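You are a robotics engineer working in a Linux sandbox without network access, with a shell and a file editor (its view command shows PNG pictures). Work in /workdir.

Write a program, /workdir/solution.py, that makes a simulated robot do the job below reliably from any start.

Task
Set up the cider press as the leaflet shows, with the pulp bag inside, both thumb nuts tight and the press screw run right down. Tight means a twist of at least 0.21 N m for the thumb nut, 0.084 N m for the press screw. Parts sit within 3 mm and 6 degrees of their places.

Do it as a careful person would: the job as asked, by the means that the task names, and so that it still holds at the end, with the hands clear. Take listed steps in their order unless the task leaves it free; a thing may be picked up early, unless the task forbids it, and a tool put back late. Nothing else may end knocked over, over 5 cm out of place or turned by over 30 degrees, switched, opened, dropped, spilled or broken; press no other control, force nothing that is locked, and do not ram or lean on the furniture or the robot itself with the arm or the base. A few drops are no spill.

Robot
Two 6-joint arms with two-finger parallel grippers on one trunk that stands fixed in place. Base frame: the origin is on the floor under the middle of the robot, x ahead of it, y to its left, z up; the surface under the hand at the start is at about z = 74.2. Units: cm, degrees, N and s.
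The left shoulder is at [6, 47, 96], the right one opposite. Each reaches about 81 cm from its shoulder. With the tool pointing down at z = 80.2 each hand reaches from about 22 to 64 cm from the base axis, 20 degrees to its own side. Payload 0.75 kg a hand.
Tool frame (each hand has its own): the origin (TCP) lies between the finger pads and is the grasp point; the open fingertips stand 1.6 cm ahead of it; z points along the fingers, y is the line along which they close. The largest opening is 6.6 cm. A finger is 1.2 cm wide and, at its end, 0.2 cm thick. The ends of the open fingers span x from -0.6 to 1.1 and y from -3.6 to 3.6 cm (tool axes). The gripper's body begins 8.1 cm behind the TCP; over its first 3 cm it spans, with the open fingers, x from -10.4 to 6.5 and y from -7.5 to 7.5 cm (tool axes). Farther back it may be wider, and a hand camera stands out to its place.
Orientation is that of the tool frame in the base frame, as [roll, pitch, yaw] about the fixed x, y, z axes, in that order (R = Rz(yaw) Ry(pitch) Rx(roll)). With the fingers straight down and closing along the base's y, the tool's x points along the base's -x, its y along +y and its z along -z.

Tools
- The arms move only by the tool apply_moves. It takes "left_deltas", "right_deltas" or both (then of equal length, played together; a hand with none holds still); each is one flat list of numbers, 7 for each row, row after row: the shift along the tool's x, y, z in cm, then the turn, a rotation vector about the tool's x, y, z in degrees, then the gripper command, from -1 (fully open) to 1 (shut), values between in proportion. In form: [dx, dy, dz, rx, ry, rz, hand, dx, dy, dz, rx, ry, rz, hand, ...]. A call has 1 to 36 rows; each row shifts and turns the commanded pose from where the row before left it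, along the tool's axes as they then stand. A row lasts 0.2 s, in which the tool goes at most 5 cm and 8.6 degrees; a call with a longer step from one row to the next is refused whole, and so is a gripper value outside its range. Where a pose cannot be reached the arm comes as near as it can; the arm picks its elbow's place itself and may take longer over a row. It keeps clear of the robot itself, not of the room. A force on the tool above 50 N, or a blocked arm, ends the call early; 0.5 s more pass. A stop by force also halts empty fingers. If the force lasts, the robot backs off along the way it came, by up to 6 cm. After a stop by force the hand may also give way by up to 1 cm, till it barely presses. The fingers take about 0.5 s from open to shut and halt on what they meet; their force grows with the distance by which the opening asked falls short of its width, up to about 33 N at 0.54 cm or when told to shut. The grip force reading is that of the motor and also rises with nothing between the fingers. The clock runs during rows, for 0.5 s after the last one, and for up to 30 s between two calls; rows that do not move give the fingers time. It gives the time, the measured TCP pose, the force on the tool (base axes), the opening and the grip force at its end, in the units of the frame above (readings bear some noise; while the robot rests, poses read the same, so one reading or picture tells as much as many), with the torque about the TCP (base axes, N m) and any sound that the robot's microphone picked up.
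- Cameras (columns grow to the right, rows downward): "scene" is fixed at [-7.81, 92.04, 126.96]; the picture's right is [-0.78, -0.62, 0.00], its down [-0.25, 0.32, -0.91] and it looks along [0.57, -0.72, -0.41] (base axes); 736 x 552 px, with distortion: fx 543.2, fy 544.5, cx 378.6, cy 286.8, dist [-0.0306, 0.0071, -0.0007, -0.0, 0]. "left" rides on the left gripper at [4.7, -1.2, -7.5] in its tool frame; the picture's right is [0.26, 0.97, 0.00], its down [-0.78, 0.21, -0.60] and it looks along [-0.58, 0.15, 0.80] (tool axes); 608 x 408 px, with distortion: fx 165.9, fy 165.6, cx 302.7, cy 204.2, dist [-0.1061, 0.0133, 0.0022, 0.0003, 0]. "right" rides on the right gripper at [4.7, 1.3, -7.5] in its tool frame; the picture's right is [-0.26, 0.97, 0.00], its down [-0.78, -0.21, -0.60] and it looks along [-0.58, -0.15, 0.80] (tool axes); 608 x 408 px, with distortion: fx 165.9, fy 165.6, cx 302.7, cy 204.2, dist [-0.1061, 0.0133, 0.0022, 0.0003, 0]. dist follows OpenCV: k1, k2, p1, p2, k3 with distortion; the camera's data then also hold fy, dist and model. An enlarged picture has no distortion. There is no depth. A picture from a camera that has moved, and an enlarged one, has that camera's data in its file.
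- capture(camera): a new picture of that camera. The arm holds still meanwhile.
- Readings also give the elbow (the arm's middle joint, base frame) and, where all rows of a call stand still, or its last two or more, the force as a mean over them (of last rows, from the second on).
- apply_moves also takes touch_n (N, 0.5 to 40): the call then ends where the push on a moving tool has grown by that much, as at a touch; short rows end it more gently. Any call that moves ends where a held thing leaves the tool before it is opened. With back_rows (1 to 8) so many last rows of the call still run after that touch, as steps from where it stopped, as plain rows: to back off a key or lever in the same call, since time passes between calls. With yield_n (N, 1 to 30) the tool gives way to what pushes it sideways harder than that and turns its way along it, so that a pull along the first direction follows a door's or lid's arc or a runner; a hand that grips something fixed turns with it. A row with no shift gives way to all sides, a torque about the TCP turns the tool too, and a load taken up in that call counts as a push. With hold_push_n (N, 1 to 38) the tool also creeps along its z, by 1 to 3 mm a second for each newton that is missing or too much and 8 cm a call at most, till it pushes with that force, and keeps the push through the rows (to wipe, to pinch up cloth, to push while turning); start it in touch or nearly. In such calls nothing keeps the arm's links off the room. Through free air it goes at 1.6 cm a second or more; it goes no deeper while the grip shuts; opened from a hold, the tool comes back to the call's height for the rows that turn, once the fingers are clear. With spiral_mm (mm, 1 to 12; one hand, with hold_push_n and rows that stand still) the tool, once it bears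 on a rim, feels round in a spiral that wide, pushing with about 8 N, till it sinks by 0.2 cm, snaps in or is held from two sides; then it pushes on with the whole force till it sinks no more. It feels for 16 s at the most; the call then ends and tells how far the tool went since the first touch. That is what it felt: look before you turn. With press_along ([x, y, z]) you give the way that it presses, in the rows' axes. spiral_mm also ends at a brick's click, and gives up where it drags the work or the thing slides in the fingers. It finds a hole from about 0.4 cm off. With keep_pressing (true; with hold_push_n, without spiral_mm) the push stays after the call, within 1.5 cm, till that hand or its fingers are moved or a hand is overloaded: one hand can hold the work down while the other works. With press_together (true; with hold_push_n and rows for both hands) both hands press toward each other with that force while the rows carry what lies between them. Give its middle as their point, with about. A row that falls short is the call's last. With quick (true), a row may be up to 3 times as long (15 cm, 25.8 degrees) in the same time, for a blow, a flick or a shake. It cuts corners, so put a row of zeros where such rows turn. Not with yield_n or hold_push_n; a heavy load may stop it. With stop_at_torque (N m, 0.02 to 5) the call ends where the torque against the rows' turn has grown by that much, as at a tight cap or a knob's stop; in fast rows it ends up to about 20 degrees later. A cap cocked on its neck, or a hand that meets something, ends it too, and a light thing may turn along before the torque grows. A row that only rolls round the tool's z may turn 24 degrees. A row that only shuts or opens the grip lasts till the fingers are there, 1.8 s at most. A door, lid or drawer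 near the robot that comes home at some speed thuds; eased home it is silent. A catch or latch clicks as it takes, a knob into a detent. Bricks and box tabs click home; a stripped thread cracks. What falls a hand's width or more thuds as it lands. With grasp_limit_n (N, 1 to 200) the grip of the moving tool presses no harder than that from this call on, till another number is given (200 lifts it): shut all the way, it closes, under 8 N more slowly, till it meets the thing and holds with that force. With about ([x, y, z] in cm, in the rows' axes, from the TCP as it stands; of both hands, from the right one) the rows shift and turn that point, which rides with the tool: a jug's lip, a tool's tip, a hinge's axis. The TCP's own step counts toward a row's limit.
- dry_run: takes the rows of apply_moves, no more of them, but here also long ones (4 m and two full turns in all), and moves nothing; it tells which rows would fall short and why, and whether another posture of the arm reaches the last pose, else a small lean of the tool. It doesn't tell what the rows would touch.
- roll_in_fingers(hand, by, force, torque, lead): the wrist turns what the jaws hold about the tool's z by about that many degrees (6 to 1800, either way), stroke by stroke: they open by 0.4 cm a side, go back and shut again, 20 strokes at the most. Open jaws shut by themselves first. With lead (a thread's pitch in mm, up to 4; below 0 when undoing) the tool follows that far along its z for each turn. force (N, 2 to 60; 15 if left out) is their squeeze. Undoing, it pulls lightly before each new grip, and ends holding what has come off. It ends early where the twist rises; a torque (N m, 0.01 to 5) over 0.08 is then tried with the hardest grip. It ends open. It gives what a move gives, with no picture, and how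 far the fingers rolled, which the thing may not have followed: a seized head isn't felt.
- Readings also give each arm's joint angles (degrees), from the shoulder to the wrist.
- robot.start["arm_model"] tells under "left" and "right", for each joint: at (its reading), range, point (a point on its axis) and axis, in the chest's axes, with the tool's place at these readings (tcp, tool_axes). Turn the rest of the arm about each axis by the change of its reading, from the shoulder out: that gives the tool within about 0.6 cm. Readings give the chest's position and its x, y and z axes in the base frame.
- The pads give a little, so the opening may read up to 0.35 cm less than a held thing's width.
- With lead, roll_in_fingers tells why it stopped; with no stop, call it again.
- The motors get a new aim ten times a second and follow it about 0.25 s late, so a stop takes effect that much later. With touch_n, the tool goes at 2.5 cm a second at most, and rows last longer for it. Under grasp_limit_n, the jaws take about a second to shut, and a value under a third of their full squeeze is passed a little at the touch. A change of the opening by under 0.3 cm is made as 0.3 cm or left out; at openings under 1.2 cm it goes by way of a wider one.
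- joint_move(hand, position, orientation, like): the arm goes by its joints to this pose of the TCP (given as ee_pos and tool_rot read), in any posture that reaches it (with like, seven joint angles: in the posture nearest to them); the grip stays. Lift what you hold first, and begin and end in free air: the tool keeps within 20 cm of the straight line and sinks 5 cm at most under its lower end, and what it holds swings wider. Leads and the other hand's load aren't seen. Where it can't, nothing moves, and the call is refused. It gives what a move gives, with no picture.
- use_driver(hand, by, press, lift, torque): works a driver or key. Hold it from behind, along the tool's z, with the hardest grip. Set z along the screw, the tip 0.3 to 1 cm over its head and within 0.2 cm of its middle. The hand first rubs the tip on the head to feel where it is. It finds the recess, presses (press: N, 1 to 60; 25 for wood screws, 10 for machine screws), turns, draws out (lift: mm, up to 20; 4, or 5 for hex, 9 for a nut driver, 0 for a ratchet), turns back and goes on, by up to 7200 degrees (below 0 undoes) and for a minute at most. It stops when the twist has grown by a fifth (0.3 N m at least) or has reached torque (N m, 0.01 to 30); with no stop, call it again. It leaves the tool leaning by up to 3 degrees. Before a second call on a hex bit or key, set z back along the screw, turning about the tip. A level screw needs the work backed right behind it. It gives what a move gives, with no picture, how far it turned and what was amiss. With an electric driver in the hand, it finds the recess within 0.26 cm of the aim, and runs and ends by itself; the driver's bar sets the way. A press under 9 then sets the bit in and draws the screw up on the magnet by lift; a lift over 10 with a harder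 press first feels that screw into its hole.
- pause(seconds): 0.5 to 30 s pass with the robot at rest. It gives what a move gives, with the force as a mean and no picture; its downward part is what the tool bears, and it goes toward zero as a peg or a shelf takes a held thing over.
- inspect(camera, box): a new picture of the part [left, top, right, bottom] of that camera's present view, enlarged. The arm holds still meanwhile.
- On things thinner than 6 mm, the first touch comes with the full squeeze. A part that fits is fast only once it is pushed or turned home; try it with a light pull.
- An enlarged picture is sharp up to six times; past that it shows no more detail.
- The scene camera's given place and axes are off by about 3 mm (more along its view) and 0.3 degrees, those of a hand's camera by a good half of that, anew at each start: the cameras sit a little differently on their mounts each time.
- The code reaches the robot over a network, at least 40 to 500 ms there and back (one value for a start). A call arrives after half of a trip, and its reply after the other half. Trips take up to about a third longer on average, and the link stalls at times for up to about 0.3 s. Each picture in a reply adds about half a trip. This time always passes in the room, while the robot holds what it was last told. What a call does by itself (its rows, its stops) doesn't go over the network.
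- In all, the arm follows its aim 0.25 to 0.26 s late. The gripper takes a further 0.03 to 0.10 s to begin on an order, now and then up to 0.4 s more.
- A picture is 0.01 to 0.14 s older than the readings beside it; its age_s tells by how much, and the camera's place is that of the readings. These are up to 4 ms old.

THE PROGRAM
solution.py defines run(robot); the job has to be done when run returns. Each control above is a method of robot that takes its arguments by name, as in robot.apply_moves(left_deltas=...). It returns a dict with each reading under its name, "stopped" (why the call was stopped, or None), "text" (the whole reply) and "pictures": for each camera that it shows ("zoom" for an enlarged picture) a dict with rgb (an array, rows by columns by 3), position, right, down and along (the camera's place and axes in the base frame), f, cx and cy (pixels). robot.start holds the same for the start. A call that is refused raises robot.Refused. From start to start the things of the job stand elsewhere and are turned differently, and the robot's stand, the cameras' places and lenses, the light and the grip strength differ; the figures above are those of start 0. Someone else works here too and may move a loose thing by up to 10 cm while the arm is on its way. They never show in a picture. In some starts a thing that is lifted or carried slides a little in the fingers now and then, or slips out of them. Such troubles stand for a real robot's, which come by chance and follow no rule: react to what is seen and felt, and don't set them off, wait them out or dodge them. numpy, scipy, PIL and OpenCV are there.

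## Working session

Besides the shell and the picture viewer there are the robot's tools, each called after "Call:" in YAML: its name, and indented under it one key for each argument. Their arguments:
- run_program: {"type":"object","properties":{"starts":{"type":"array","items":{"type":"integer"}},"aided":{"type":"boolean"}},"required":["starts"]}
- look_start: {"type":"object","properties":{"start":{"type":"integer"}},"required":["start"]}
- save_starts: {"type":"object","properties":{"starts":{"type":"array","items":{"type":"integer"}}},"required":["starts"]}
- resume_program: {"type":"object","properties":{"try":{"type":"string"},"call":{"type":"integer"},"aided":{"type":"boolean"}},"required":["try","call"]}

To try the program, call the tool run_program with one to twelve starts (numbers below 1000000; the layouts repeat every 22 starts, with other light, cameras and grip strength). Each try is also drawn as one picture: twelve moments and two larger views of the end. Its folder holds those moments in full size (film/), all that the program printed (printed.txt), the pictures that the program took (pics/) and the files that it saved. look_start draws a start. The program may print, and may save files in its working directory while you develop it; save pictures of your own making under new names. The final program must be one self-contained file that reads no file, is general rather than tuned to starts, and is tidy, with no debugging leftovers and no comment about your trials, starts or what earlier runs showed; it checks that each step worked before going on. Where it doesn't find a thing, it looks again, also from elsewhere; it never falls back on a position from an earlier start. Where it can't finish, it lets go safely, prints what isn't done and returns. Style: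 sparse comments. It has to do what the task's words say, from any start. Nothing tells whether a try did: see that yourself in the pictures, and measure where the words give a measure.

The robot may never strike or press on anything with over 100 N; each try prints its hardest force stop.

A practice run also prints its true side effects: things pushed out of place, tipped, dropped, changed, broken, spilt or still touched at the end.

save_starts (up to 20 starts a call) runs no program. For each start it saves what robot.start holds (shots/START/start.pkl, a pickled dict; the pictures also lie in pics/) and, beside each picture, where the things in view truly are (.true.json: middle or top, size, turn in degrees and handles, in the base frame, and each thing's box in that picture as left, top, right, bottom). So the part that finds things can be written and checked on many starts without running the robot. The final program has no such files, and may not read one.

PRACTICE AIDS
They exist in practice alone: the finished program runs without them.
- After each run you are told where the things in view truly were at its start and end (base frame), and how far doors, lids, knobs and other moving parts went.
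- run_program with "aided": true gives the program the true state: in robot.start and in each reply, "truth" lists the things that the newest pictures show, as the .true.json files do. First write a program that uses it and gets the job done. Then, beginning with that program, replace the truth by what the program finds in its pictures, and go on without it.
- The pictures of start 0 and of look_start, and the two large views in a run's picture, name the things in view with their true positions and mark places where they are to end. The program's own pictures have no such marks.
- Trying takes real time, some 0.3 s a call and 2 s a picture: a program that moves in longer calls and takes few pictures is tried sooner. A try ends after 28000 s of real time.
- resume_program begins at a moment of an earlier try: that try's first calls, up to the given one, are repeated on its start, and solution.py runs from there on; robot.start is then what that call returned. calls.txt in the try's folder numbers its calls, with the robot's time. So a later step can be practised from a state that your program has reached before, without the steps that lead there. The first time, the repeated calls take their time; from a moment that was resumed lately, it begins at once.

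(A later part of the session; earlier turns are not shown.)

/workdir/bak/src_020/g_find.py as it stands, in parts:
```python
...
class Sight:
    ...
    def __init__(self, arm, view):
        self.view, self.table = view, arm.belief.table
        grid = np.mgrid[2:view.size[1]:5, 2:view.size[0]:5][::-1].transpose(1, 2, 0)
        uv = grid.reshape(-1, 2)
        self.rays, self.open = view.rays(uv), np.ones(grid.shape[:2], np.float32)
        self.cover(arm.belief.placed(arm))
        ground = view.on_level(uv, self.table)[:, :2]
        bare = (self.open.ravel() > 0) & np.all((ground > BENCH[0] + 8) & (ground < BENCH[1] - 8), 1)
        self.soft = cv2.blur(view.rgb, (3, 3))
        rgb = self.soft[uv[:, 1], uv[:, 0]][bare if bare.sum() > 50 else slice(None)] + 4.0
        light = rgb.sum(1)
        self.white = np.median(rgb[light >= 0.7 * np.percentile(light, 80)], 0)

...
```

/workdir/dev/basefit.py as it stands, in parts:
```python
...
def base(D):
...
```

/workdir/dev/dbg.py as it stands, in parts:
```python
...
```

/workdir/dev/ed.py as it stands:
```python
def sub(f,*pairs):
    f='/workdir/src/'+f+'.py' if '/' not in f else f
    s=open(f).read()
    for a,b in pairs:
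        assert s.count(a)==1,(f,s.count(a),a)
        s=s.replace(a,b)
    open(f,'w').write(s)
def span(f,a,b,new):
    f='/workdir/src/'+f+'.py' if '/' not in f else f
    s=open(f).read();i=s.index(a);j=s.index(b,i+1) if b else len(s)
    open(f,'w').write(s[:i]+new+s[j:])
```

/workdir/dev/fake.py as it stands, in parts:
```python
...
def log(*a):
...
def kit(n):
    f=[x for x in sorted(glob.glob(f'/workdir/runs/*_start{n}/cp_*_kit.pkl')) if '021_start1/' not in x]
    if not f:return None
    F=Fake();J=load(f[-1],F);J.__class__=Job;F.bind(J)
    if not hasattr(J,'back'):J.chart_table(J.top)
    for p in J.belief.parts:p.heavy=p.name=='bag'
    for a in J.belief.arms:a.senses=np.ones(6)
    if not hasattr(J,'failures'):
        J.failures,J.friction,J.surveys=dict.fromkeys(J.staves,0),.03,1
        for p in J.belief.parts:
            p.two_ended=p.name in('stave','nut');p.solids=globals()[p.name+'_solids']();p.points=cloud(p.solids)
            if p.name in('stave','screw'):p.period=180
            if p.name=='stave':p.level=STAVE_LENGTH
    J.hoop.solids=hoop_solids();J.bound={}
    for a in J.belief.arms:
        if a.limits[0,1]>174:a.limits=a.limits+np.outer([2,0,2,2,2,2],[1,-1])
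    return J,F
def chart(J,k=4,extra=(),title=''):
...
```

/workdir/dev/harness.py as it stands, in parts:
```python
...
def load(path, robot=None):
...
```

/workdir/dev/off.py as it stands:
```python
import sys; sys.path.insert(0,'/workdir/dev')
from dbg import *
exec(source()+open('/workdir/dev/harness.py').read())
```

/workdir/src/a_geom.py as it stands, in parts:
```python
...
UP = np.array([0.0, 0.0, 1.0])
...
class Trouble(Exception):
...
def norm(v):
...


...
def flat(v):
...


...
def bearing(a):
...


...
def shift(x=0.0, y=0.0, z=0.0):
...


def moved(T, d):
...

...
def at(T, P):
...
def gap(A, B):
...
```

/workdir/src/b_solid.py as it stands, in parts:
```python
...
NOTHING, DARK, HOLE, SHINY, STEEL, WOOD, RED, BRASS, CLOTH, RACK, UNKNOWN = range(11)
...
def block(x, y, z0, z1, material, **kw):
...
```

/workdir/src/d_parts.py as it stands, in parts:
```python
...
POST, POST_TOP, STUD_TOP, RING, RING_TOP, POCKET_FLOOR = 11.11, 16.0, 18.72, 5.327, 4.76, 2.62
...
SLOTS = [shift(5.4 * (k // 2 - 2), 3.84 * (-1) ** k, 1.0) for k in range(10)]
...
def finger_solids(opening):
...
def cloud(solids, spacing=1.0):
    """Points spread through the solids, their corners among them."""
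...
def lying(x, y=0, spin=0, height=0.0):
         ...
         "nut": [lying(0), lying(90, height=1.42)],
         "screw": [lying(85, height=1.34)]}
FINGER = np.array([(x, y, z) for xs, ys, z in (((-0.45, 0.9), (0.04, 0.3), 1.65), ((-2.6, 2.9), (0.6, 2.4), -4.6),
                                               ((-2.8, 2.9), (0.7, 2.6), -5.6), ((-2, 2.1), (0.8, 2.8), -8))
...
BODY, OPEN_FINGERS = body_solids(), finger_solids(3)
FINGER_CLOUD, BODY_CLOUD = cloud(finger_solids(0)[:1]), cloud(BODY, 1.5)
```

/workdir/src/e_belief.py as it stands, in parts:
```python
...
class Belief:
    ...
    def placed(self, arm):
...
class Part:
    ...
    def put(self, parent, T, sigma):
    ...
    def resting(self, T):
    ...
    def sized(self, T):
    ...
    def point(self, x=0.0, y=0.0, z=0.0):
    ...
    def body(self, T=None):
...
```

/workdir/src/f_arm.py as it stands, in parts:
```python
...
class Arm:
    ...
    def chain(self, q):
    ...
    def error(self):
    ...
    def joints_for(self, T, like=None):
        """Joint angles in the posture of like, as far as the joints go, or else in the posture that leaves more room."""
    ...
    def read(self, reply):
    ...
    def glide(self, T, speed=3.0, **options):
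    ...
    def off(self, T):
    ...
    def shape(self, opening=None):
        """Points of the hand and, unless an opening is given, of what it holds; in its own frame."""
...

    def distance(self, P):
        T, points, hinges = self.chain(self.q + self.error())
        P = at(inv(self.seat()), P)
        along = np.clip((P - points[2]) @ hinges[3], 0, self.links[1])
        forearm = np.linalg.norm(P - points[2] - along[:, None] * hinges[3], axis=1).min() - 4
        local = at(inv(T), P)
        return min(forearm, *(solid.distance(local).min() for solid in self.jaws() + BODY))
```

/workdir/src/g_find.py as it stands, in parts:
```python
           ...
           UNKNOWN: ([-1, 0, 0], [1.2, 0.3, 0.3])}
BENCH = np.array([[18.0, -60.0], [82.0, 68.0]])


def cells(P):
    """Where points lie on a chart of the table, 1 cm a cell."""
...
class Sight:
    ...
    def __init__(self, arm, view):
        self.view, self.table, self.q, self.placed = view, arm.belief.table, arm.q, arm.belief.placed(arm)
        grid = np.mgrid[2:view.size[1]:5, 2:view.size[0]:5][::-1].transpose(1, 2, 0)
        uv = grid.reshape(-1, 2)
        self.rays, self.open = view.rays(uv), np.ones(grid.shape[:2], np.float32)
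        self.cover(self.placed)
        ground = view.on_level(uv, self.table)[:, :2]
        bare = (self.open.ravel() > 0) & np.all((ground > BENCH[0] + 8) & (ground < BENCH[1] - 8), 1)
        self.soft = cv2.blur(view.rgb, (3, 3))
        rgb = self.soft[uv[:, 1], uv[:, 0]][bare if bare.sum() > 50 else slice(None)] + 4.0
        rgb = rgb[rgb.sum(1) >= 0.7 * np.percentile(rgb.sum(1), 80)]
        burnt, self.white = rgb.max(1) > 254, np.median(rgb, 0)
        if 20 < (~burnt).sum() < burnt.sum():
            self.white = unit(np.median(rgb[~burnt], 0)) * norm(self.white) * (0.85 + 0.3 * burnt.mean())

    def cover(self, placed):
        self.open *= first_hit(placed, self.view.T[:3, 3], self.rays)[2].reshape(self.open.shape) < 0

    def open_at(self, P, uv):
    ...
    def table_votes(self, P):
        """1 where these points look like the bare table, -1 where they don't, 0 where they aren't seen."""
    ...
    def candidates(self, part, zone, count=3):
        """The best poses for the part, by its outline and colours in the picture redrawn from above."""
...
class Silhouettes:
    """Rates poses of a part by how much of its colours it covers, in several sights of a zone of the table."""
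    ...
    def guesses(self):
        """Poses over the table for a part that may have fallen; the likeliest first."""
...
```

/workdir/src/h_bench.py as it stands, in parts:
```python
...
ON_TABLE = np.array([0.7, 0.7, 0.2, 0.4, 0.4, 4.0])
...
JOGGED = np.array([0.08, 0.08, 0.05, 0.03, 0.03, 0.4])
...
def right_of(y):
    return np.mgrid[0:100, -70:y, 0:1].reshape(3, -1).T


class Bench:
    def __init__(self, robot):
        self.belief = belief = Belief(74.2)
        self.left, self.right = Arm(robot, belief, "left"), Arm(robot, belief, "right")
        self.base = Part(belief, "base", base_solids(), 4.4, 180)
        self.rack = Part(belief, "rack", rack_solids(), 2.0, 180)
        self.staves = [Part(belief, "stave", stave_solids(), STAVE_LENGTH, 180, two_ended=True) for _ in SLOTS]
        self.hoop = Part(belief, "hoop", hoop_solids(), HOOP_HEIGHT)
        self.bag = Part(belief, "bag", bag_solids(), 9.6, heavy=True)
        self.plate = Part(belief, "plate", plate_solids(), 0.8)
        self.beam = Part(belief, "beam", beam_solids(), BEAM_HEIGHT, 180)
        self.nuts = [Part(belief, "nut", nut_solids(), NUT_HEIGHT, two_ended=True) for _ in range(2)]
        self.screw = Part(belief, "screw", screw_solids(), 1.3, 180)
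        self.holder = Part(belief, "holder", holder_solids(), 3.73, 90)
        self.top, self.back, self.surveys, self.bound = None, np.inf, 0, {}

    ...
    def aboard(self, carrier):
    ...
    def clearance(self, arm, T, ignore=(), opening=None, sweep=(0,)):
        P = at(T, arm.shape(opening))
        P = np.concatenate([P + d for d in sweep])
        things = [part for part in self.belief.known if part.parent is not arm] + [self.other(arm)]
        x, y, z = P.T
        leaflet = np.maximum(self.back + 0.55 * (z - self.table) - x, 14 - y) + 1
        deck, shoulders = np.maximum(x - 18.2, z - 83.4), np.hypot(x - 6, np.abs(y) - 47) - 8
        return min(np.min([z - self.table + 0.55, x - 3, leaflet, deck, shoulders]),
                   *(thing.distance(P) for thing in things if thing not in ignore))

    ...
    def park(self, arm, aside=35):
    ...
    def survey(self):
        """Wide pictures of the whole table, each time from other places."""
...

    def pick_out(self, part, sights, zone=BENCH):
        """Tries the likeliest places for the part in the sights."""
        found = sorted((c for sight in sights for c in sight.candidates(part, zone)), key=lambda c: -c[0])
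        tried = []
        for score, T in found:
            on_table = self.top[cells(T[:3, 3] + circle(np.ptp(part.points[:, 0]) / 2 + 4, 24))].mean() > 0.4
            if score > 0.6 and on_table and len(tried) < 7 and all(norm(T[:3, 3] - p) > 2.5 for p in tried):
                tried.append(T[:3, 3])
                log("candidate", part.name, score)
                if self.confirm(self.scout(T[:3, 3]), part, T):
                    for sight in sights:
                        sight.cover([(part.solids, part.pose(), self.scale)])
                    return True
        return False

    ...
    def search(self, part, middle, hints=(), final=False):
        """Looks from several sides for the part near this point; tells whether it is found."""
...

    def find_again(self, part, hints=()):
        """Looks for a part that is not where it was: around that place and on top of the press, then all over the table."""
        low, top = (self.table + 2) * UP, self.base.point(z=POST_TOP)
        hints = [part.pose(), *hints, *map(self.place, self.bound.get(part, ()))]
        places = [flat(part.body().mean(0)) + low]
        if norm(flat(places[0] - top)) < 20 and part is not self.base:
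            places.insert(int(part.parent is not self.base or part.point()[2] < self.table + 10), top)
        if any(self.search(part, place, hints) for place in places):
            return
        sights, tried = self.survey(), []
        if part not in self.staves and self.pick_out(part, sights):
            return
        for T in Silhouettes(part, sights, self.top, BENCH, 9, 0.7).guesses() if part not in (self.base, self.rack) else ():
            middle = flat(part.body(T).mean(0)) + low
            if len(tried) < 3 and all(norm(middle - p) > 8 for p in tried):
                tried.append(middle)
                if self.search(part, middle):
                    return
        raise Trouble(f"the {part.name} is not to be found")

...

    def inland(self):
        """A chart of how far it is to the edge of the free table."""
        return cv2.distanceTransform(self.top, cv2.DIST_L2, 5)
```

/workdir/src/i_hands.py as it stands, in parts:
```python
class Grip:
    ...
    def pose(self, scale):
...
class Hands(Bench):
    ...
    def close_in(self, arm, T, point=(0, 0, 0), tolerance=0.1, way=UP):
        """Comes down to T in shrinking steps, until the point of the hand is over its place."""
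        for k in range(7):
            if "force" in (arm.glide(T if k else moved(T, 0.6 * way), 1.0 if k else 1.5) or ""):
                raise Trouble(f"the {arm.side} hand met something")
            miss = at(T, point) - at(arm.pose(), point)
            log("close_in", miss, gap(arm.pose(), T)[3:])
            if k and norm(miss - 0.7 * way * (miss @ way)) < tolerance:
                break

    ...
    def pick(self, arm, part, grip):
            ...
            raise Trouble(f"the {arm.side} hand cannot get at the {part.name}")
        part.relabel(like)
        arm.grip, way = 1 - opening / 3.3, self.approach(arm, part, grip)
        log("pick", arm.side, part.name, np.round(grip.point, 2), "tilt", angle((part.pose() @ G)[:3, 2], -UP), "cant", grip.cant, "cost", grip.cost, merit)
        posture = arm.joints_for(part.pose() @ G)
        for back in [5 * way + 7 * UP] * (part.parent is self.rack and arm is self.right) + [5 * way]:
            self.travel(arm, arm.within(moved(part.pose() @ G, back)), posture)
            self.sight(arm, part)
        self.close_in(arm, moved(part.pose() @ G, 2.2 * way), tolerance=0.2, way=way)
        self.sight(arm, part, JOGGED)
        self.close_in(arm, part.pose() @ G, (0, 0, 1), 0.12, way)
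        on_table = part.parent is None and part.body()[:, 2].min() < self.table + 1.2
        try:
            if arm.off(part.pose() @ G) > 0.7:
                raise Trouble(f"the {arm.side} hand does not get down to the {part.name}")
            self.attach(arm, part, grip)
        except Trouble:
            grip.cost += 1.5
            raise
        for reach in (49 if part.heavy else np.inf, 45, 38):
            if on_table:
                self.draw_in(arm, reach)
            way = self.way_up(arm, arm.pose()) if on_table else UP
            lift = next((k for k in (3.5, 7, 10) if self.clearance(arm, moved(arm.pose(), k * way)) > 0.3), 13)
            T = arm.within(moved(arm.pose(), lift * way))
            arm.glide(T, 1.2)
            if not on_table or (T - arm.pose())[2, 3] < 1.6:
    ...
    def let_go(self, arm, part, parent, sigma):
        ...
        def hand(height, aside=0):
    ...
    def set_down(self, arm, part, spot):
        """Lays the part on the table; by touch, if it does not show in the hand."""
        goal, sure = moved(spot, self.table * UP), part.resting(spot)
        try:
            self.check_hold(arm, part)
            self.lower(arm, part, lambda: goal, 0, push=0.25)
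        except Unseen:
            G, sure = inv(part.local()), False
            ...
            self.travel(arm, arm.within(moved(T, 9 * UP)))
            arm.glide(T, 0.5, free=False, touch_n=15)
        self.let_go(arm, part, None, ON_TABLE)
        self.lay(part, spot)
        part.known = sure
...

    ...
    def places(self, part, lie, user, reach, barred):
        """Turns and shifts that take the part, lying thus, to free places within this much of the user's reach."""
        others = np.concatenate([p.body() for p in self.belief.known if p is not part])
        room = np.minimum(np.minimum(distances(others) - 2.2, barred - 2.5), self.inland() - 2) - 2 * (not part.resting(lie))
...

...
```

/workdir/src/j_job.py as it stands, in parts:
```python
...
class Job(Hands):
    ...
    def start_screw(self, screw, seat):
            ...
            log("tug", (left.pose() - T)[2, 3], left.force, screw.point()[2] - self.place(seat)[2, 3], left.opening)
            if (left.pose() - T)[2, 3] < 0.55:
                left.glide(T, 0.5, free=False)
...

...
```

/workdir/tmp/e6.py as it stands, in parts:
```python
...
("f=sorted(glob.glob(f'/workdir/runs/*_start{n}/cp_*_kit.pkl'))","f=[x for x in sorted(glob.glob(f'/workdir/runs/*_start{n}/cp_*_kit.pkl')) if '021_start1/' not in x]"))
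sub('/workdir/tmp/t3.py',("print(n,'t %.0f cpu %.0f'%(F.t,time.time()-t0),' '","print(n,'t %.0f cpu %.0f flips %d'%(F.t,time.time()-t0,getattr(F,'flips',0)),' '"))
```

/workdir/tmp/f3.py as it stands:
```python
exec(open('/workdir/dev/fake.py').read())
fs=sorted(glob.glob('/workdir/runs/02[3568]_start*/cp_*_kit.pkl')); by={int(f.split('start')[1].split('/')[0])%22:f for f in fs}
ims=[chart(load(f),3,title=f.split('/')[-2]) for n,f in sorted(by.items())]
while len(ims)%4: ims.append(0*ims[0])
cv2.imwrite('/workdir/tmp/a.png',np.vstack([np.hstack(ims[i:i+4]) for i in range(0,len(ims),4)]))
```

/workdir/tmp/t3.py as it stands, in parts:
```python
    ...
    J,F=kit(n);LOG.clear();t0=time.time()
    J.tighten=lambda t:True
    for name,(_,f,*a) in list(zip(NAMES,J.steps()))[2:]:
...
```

View /workdir/tmp/a.png

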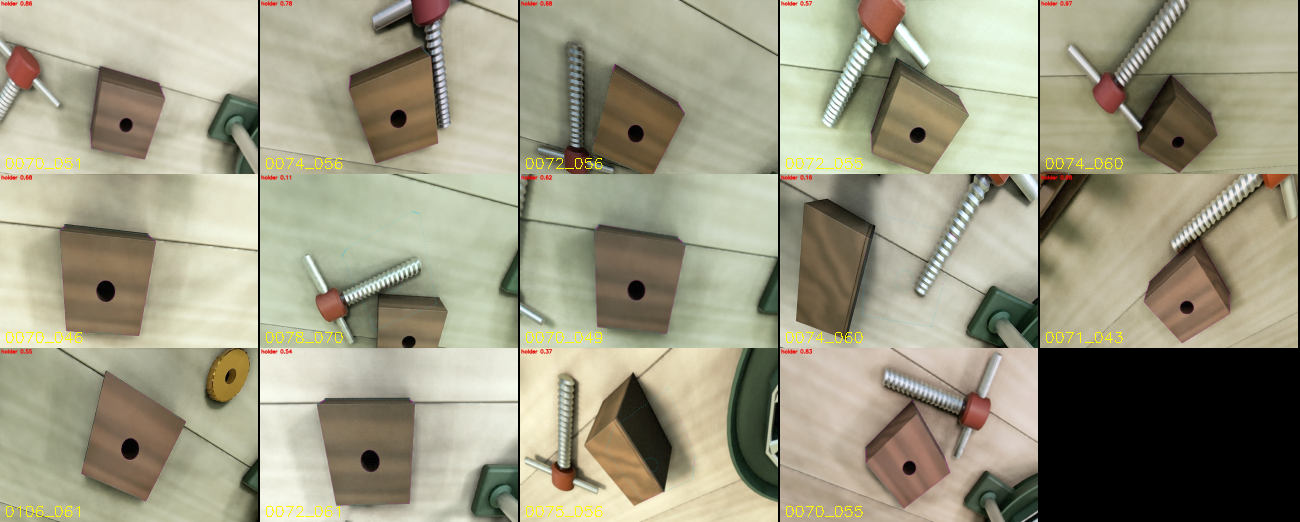

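```bash
cd /workdir && export OMP_NUM_THREADS=1 OPENBLAS_NUM_THREADS=1; cp -r src bak/src_028; cat > tmp/e29.py <<'EOF'
import sys; sys.path.insert(0,'/workdir/dev')
from ed import *
sub('d_parts',
('''         "screw": [lying(85, height=1.34)]}
''','''         "screw": [lying(85, height=1.34)],
         "holder": [lying(0), lying(90, height=3.21)]}
'''),
('''FINGER_CLOUD, BODY_CLOUD = cloud(finger_solids(0)[:1]), cloud(BODY, 1.5)
''','''FINGER_CLOUD, BODY_CLOUD = cloud(finger_solids(0)[:1]), cloud(BODY, 1.5)
FOREARM_CLOUD = cloud([block(2, 5.1, -10, -3, UNKNOWN, T=shift(y=2.3)), block(1.8, 2.8, -22, 1.5, UNKNOWN)], 2.0)
'''))
sub('g_find',
('''self.view, self.table, self.q, self.placed = view, arm.belief.table, arm.q, arm.belief.placed(arm)''','''self.view, self.table, self.q, self.placed = view, arm.belief.table, arm.q, []'''),
('''        self.cover(self.placed)
''','''        self.cover(arm.belief.placed(arm))
'''),
('''    def cover(self, placed):
''','''    def cover(self, placed):
        self.placed += placed
'''))
sub('f_arm',
('''    def distance(self, P):
''','''    def forearm(self, T):
        """Points of the forearm, with the wrist's motor on its side, for the hand at T."""
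        _, points, hinges = self.chain(self.joints_for(T) + self.error())
        return points[3] + FOREARM_CLOUD @ [np.cross(hinges[4], hinges[3]), hinges[4], hinges[3]]

    def distance(self, P):
'''))
sub('h_bench',
('''        P = at(T, arm.shape(opening))
        P = np.concatenate([P + d for d in sweep])
''','''        P, forearm = (np.concatenate([points + d for d in sweep]) for points in (at(T, arm.shape(opening)), arm.forearm(T)))
'''),
('''        x, y, z = P.T
        leaflet''','''        (x, y, z), P = P.T, np.r_[P, forearm[forearm[:, 2] < self.table + 26]]
        leaflet'''),
('''    def pick_out(self, part, sights, zone=BENCH):''','''    def pick_out(self, part, sights):'''),
('''for c in sight.candidates(part, zone)), key''','''for c in sight.candidates(part, BENCH)), key'''),
('''                    for sight in sights:
                        sight.cover([(part.solids, part.pose(), self.scale)])
''',''))
span('h_bench','    def find_again(','    def inland(','''    def hunt(self, part, sights):
        """Looks for the part wherever these sights of the whole table suggest; tells whether it is found."""
        if part not in self.staves and self.pick_out(part, sights):
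            return True
        tried = []
        for T in Silhouettes(part, sights, self.top, BENCH, 9, 0.7).guesses() if part not in (self.base, self.rack) else ():
            middle = flat(part.body(T).mean(0)) + (self.table + 2) * UP
            if len(tried) < 3 and all(norm(middle - p) > 8 for p in tried):
                tried.append(middle)
                if self.search(part, middle):
                    return True
        return False

    def find_again(self, part, hints=()):
        """Looks for a part that is not where it was: around that place and on top of the press, then all over the table."""
        hints = [part.pose(), *hints, *map(self.place, self.bound.get(part, ()))]
        places, top = [flat(part.body().mean(0)) + (self.table + 2) * UP], self.base.point(z=POST_TOP)
        if norm(flat(places[0] - top)) < 20 and part is not self.base:
            places.insert(int(part.parent is not self.base or part.point()[2] < self.table + 10), top)
        if not (any(self.search(part, place, hints) for place in places) or self.hunt(part, self.survey())):
            raise Trouble(f"the {part.name} is not to be found")

    def find_kit(self):
        sights = self.survey()
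        self.top = np.uint8(cv2.blur(np.float32(sum(sight.table_votes(CHART + self.table * UP) for sight in sights)), (3, 3)) > 0)
        for stave, slot in zip(self.staves, SLOTS):
            stave.put(self.rack, stave.sized(slot), [0.08, 0.08, 0.05, 1.0, 1.0, 1.5])
        for part in (self.beam, self.plate, self.hoop, self.rack, self.bag, *self.nuts, self.screw, self.holder):
            if not part.known and self.hunt(part, sights):
                for sight in sights:
                    sight.cover([(p.solids, p.pose(), self.scale) for p in (part, *self.aboard(part))])
            if not part.known and part is not self.holder:
                raise Trouble(f"the {part.name} is not to be found")
        self.chart_table(self.top)
        self.park(self.right)

    def chart_table(self, light):
        """Charts the free table: light, within straight edges about the kit, and short of the leaflet behind it."""
        def edge(way, farthest):
            out, along = CHART @ bearing(way) - (kit @ bearing(way)).max(), CHART @ bearing(way + 90)
            beside = (along > (kit @ bearing(way + 90)).min()) & (along < (kit @ bearing(way + 90)).max())
            strips = [beside & (np.abs(out - d) <= 0.5) for d in range(farthest)]
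            shares = np.array([light[strip].sum() / max(strip.sum(), 1) for strip in strips] + [0])
            return np.abs(shares - 0.5).sum(), out < np.argmax(shares < 0.5) - 0.5

        kit = np.concatenate([part.body() for part in self.belief.known])
        outline = cv2.convexHull(np.int32(np.transpose(cells(kit)[::-1])))
        cv2.fillConvexPoly(light, outline, 1)
        front = max(range(168, 193), key=lambda way: edge(way, 12)[0])
        light &= edge(front, 8)[1] & edge(front - 90, 25)[1] & edge(front + 90, 25)[1]
        self.back = max(part.body()[:, 0].max() for part in (self.hoop, self.bag, self.plate)) + 2
        light[int(self.back):, 84:] = 0
        pieces = cv2.connectedComponents(cv2.morphologyEx(cv2.fillConvexPoly(light, outline, 1), cv2.MORPH_OPEN, np.ones((7, 7))))[1]
        self.top = cv2.fillConvexPoly(np.uint8(pieces == pieces[cells(self.base.point())]), outline, 1)

''')
sub('g_find',('''BENCH = np.array([[18.0, -60.0], [82.0, 68.0]])
''','''BENCH = np.array([[18.0, -60.0], [82.0, 68.0]])
CHART = np.mgrid[0:100, -70:80, 0:1][..., 0].transpose(1, 2, 0)
'''))
sub('h_bench',('''    return np.mgrid[0:100, -70:y, 0:1].reshape(3, -1).T
''','''    return CHART[CHART[..., 1] < y]
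'''))
sub('i_hands',
('''        for k in range(7):
            if "force" in (arm.glide(T if k else moved(T, 0.6 * way), 1.0 if k else 1.5) or ""):
                raise Trouble(f"the {arm.side} hand met something")
            miss = at(T, point) - at(arm.pose(), point)
            log("close_in", miss, gap(arm.pose(), T)[3:])
''','''        miss = np.inf
        for k in range(7):
            stopped = arm.glide(T if k else moved(T, 0.6 * way), 1.0 if k else 1.5) or ""
            before, miss = miss, at(T, point) - at(arm.pose(), point)
            log("close_in", miss, gap(arm.pose(), T)[3:])
            if "force" in stopped or k > 1 and norm(miss) > 1 and norm(miss - before) < 0.3:
                raise Trouble(f"the {arm.side} hand met something")
'''),
('''        self.close_in(arm, moved(part.pose() @ G, 2.2 * way), tolerance=0.2, way=way)
        self.sight(arm, part, JOGGED)
        self.close_in(arm, part.pose() @ G, (0, 0, 1), 0.12, way)
        on_table = part.parent is None and part.body()[:, 2].min() < self.table + 1.2
        try:
''','''        on_table = part.parent is None and part.body()[:, 2].min() < self.table + 1.2
        try:
            self.close_in(arm, moved(part.pose() @ G, 2.2 * way), tolerance=0.2, way=way)
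            self.sight(arm, part, JOGGED)
            self.close_in(arm, part.pose() @ G, (0, 0, 1), 0.12, way)
'''),
('''            grip.cost += 1.5
''','''            grip.cost += 1.5 * part.known
'''),
('''        goal, sure = moved(spot, self.table * UP), part.resting(spot)
        try:
''','''        goal, sure = moved(spot, self.table * UP), part.resting(spot)
        self.shunned.append(part.body(goal))
        try:
'''),
('''        self.let_go(arm, part, None, ON_TABLE)
''','''        self.shunned.pop()
        self.let_go(arm, part, None, ON_TABLE)
'''),
('''"""Lays the part on the table; by touch, if it does not show in the hand."""''','''"""Lays the part on the table; by touch, if it does not show in the hand. A spot where that fails is shunned."""'''),
('''others = np.concatenate([p.body() for p in self.belief.known if p is not part])''','''others = np.concatenate([p.body() for p in self.belief.known if p is not part] + self.shunned[-2:])'''))
sub('h_bench',('self.top, self.back, self.surveys, self.bound = None, np.inf, 0, {}','self.top, self.back, self.surveys, self.bound, self.shunned = None, np.inf, 0, {}, []'))
sub('j_job',('if (left.pose() - T)[2, 3] < 0.55:','if (left.pose() - T)[2, 3] < 0.2 - 0.02 * left.force[2]:'))
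sub('/workdir/dev/fake.py',('J.bound={}','J.bound={};J.shunned=[];J.chart_table(J.top)'))
sub('/workdir/tmp/t3.py',('J.tighten=lambda t:True','J.tighten=lambda t:True;_rp=F.reply;F.reply=lambda:{**_rp(),"left_wrist_force":[0,0,-60]}'))
sub('/workdir/tmp/f3.py',('ims=[chart(load(f),','def L(f):\n    J=load(f);J.chart_table(J.top);return J\nims=[chart(L(f),'))
EOF
python3 tmp/e29.py && python3 tmp/f3.py; cat > tmp/f5.py <<'EOF'
exec(open('/workdir/dev/off.py').read())
for n in (12,38,41,13,15):
    _,S,_=load(sorted(glob.glob(f'/workdir/runs/028_start{n}/sv_*.pkl'))[0]); J=load(glob.glob(f'/workdir/runs/028_start{n}/cp_*_kit.pkl')[0])
    part=J.bag if n==15 else J.holder
    for s in S: s.cover([(p.solids,p.pose(),J.scale) for p in J.belief.known if p is not part and p is not J.base])
    t=time.time();print(n,part.known and part.body().mean(0),[(part.body(T).mean(0),round(T[2,2],1)) for T in Silhouettes(part,S,J.top,BENCH,9,0.7).guesses()][:4],round(time.time()-t))
EOF
python3 tmp/f5.py | grep -v guesses | sed 's/array//g;s/np.float64//g'
```

```text
12 False [(([ 49.45, -24.77,   3.41]), (-0.4)), (([ 49.54, -24.61,   3.93]), (-0.4)), (([ 49.36, -23.95,   3.13]), (0.1)), (([ 49.63, -25.75,   3.39]), (0.8))] 11
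38 False [(([55.3 , -3.78,  3.49]), (-0.1)), (([55.24, -3.89,  3.73]), (-0.1)), (([55.02, -3.88,  3.8 ]), (-0.1)), (([54.63, -3.96,  3.73]), (-0.1))] 11
41 False [(([ 52.06, -18.49,   3.19]), (-0.2)), (([ 51.89, -18.44,   3.27]), (-0.1)), (([ 51.92, -18.47,   3.18]), (-0.1)), (([ 52.34, -18.84,   2.76]), (-0.9))] 11
13 [51.64 -5.14 77.04] [(([52.7 , -5.35,  2.23]), (-1.0)), (([52.84, -5.39,  2.09]), (-1.0)), (([51.85, -5.51,  3.63]), (-0.7)), (([51.31, -5.76,  3.62]), (-0.3))] 11
15 [49.62 31.68 80.11] [(([56.43, 76.68,  5.47]), (-0.6)), (([55.11, 76.06,  6.07]), (-0.7)), (([55.63, 77.23,  4.94]), (-0.7)), (([56.16, 76.09,  5.52]), (-0.6))] 13
```

View /workdir/tmp/a.png

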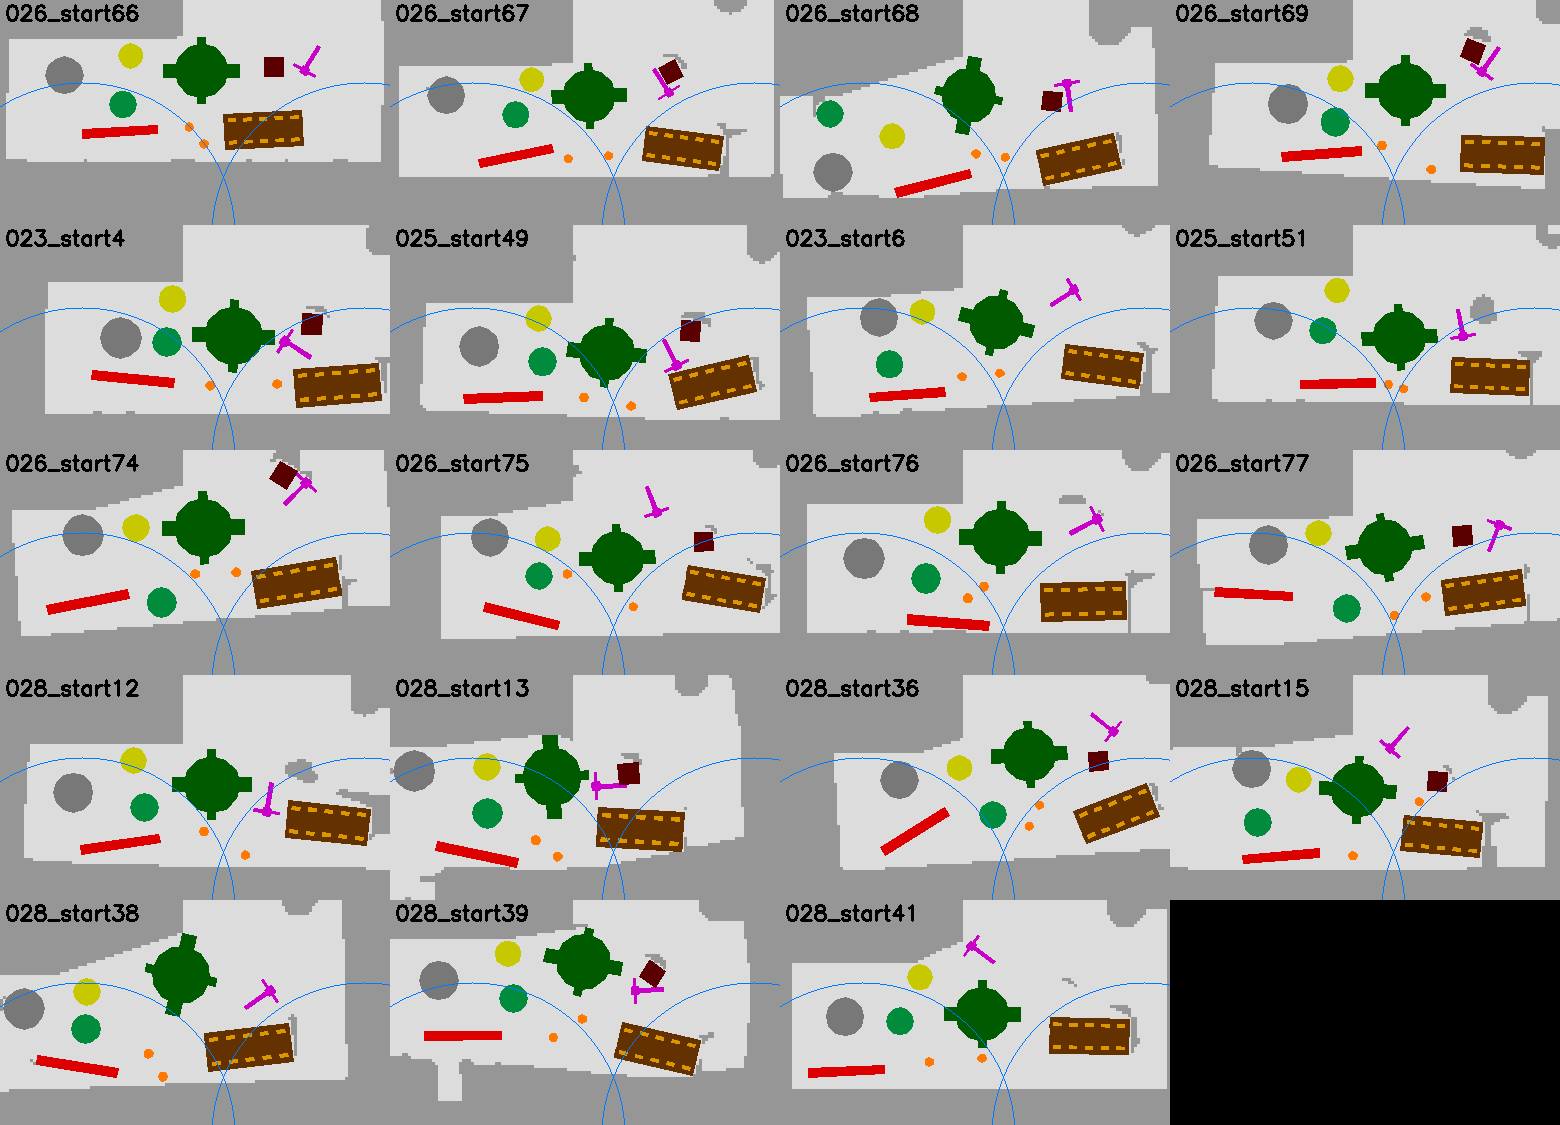

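```bash
cd /workdir; ls; wc -l src/*.py; cat dev/m_b.py; cat tmp/f3.py
```

```text
bak
dev
pics
runs
shots
solution.py
src
start0
tmp
   109 src/a_geom.py
   115 src/b_solid.py
   164 src/c_view.py
   135 src/d_parts.py
   205 src/e_belief.py
   286 src/f_arm.py
   194 src/g_find.py
   345 src/h_bench.py
   604 src/i_hands.py
   306 src/j_job.py
  2463 total
N=int(os.getcwd().split('start')[-1].split('_')[0]) if 'start' in os.getcwd() else -1
TRIES=12
_ss = Job.start_screw
def _start_screw(s, screw, seat):
    s.cyc = getattr(s, 'cyc', 0) + 1; left = s.left
    if s.cyc == 1:
        s.lower(left, screw, lambda: moved(s.place(seat @ shift(x=2.2)), 0.26 * UP), 0, [s.base, s.beam], 0.9, -SCREW_LENGTH * s.scale * UP, -150)
        b = s.stroke(); T = left.pose(); left.glide(moved(T, UP), 0.5, free=False)
        log("tug MISS", (left.pose() - T)[2, 3], left.force, b); left.fingers(0)
    if s.cyc < 3: raise Trouble('test')
    return _ss(s, screw, seat)
Job.start_screw = _start_screw
exec(open('/workdir/dev/fake.py').read())
fs=sorted(glob.glob('/workdir/runs/02[3568]_start*/cp_*_kit.pkl')); by={int(f.split('start')[1].split('/')[0])%22:f for f in fs}
def L(f):
    J=load(f);J.chart_table(J.top);return J
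ims=[chart(L(f),3,title=f.split('/')[-2]) for n,f in sorted(by.items())]
while len(ims)%4: ims.append(0*ims[0])
cv2.imwrite('/workdir/tmp/a.png',np.vstack([np.hstack(ims[i:i+4]) for i in range(0,len(ims),4)]))
```

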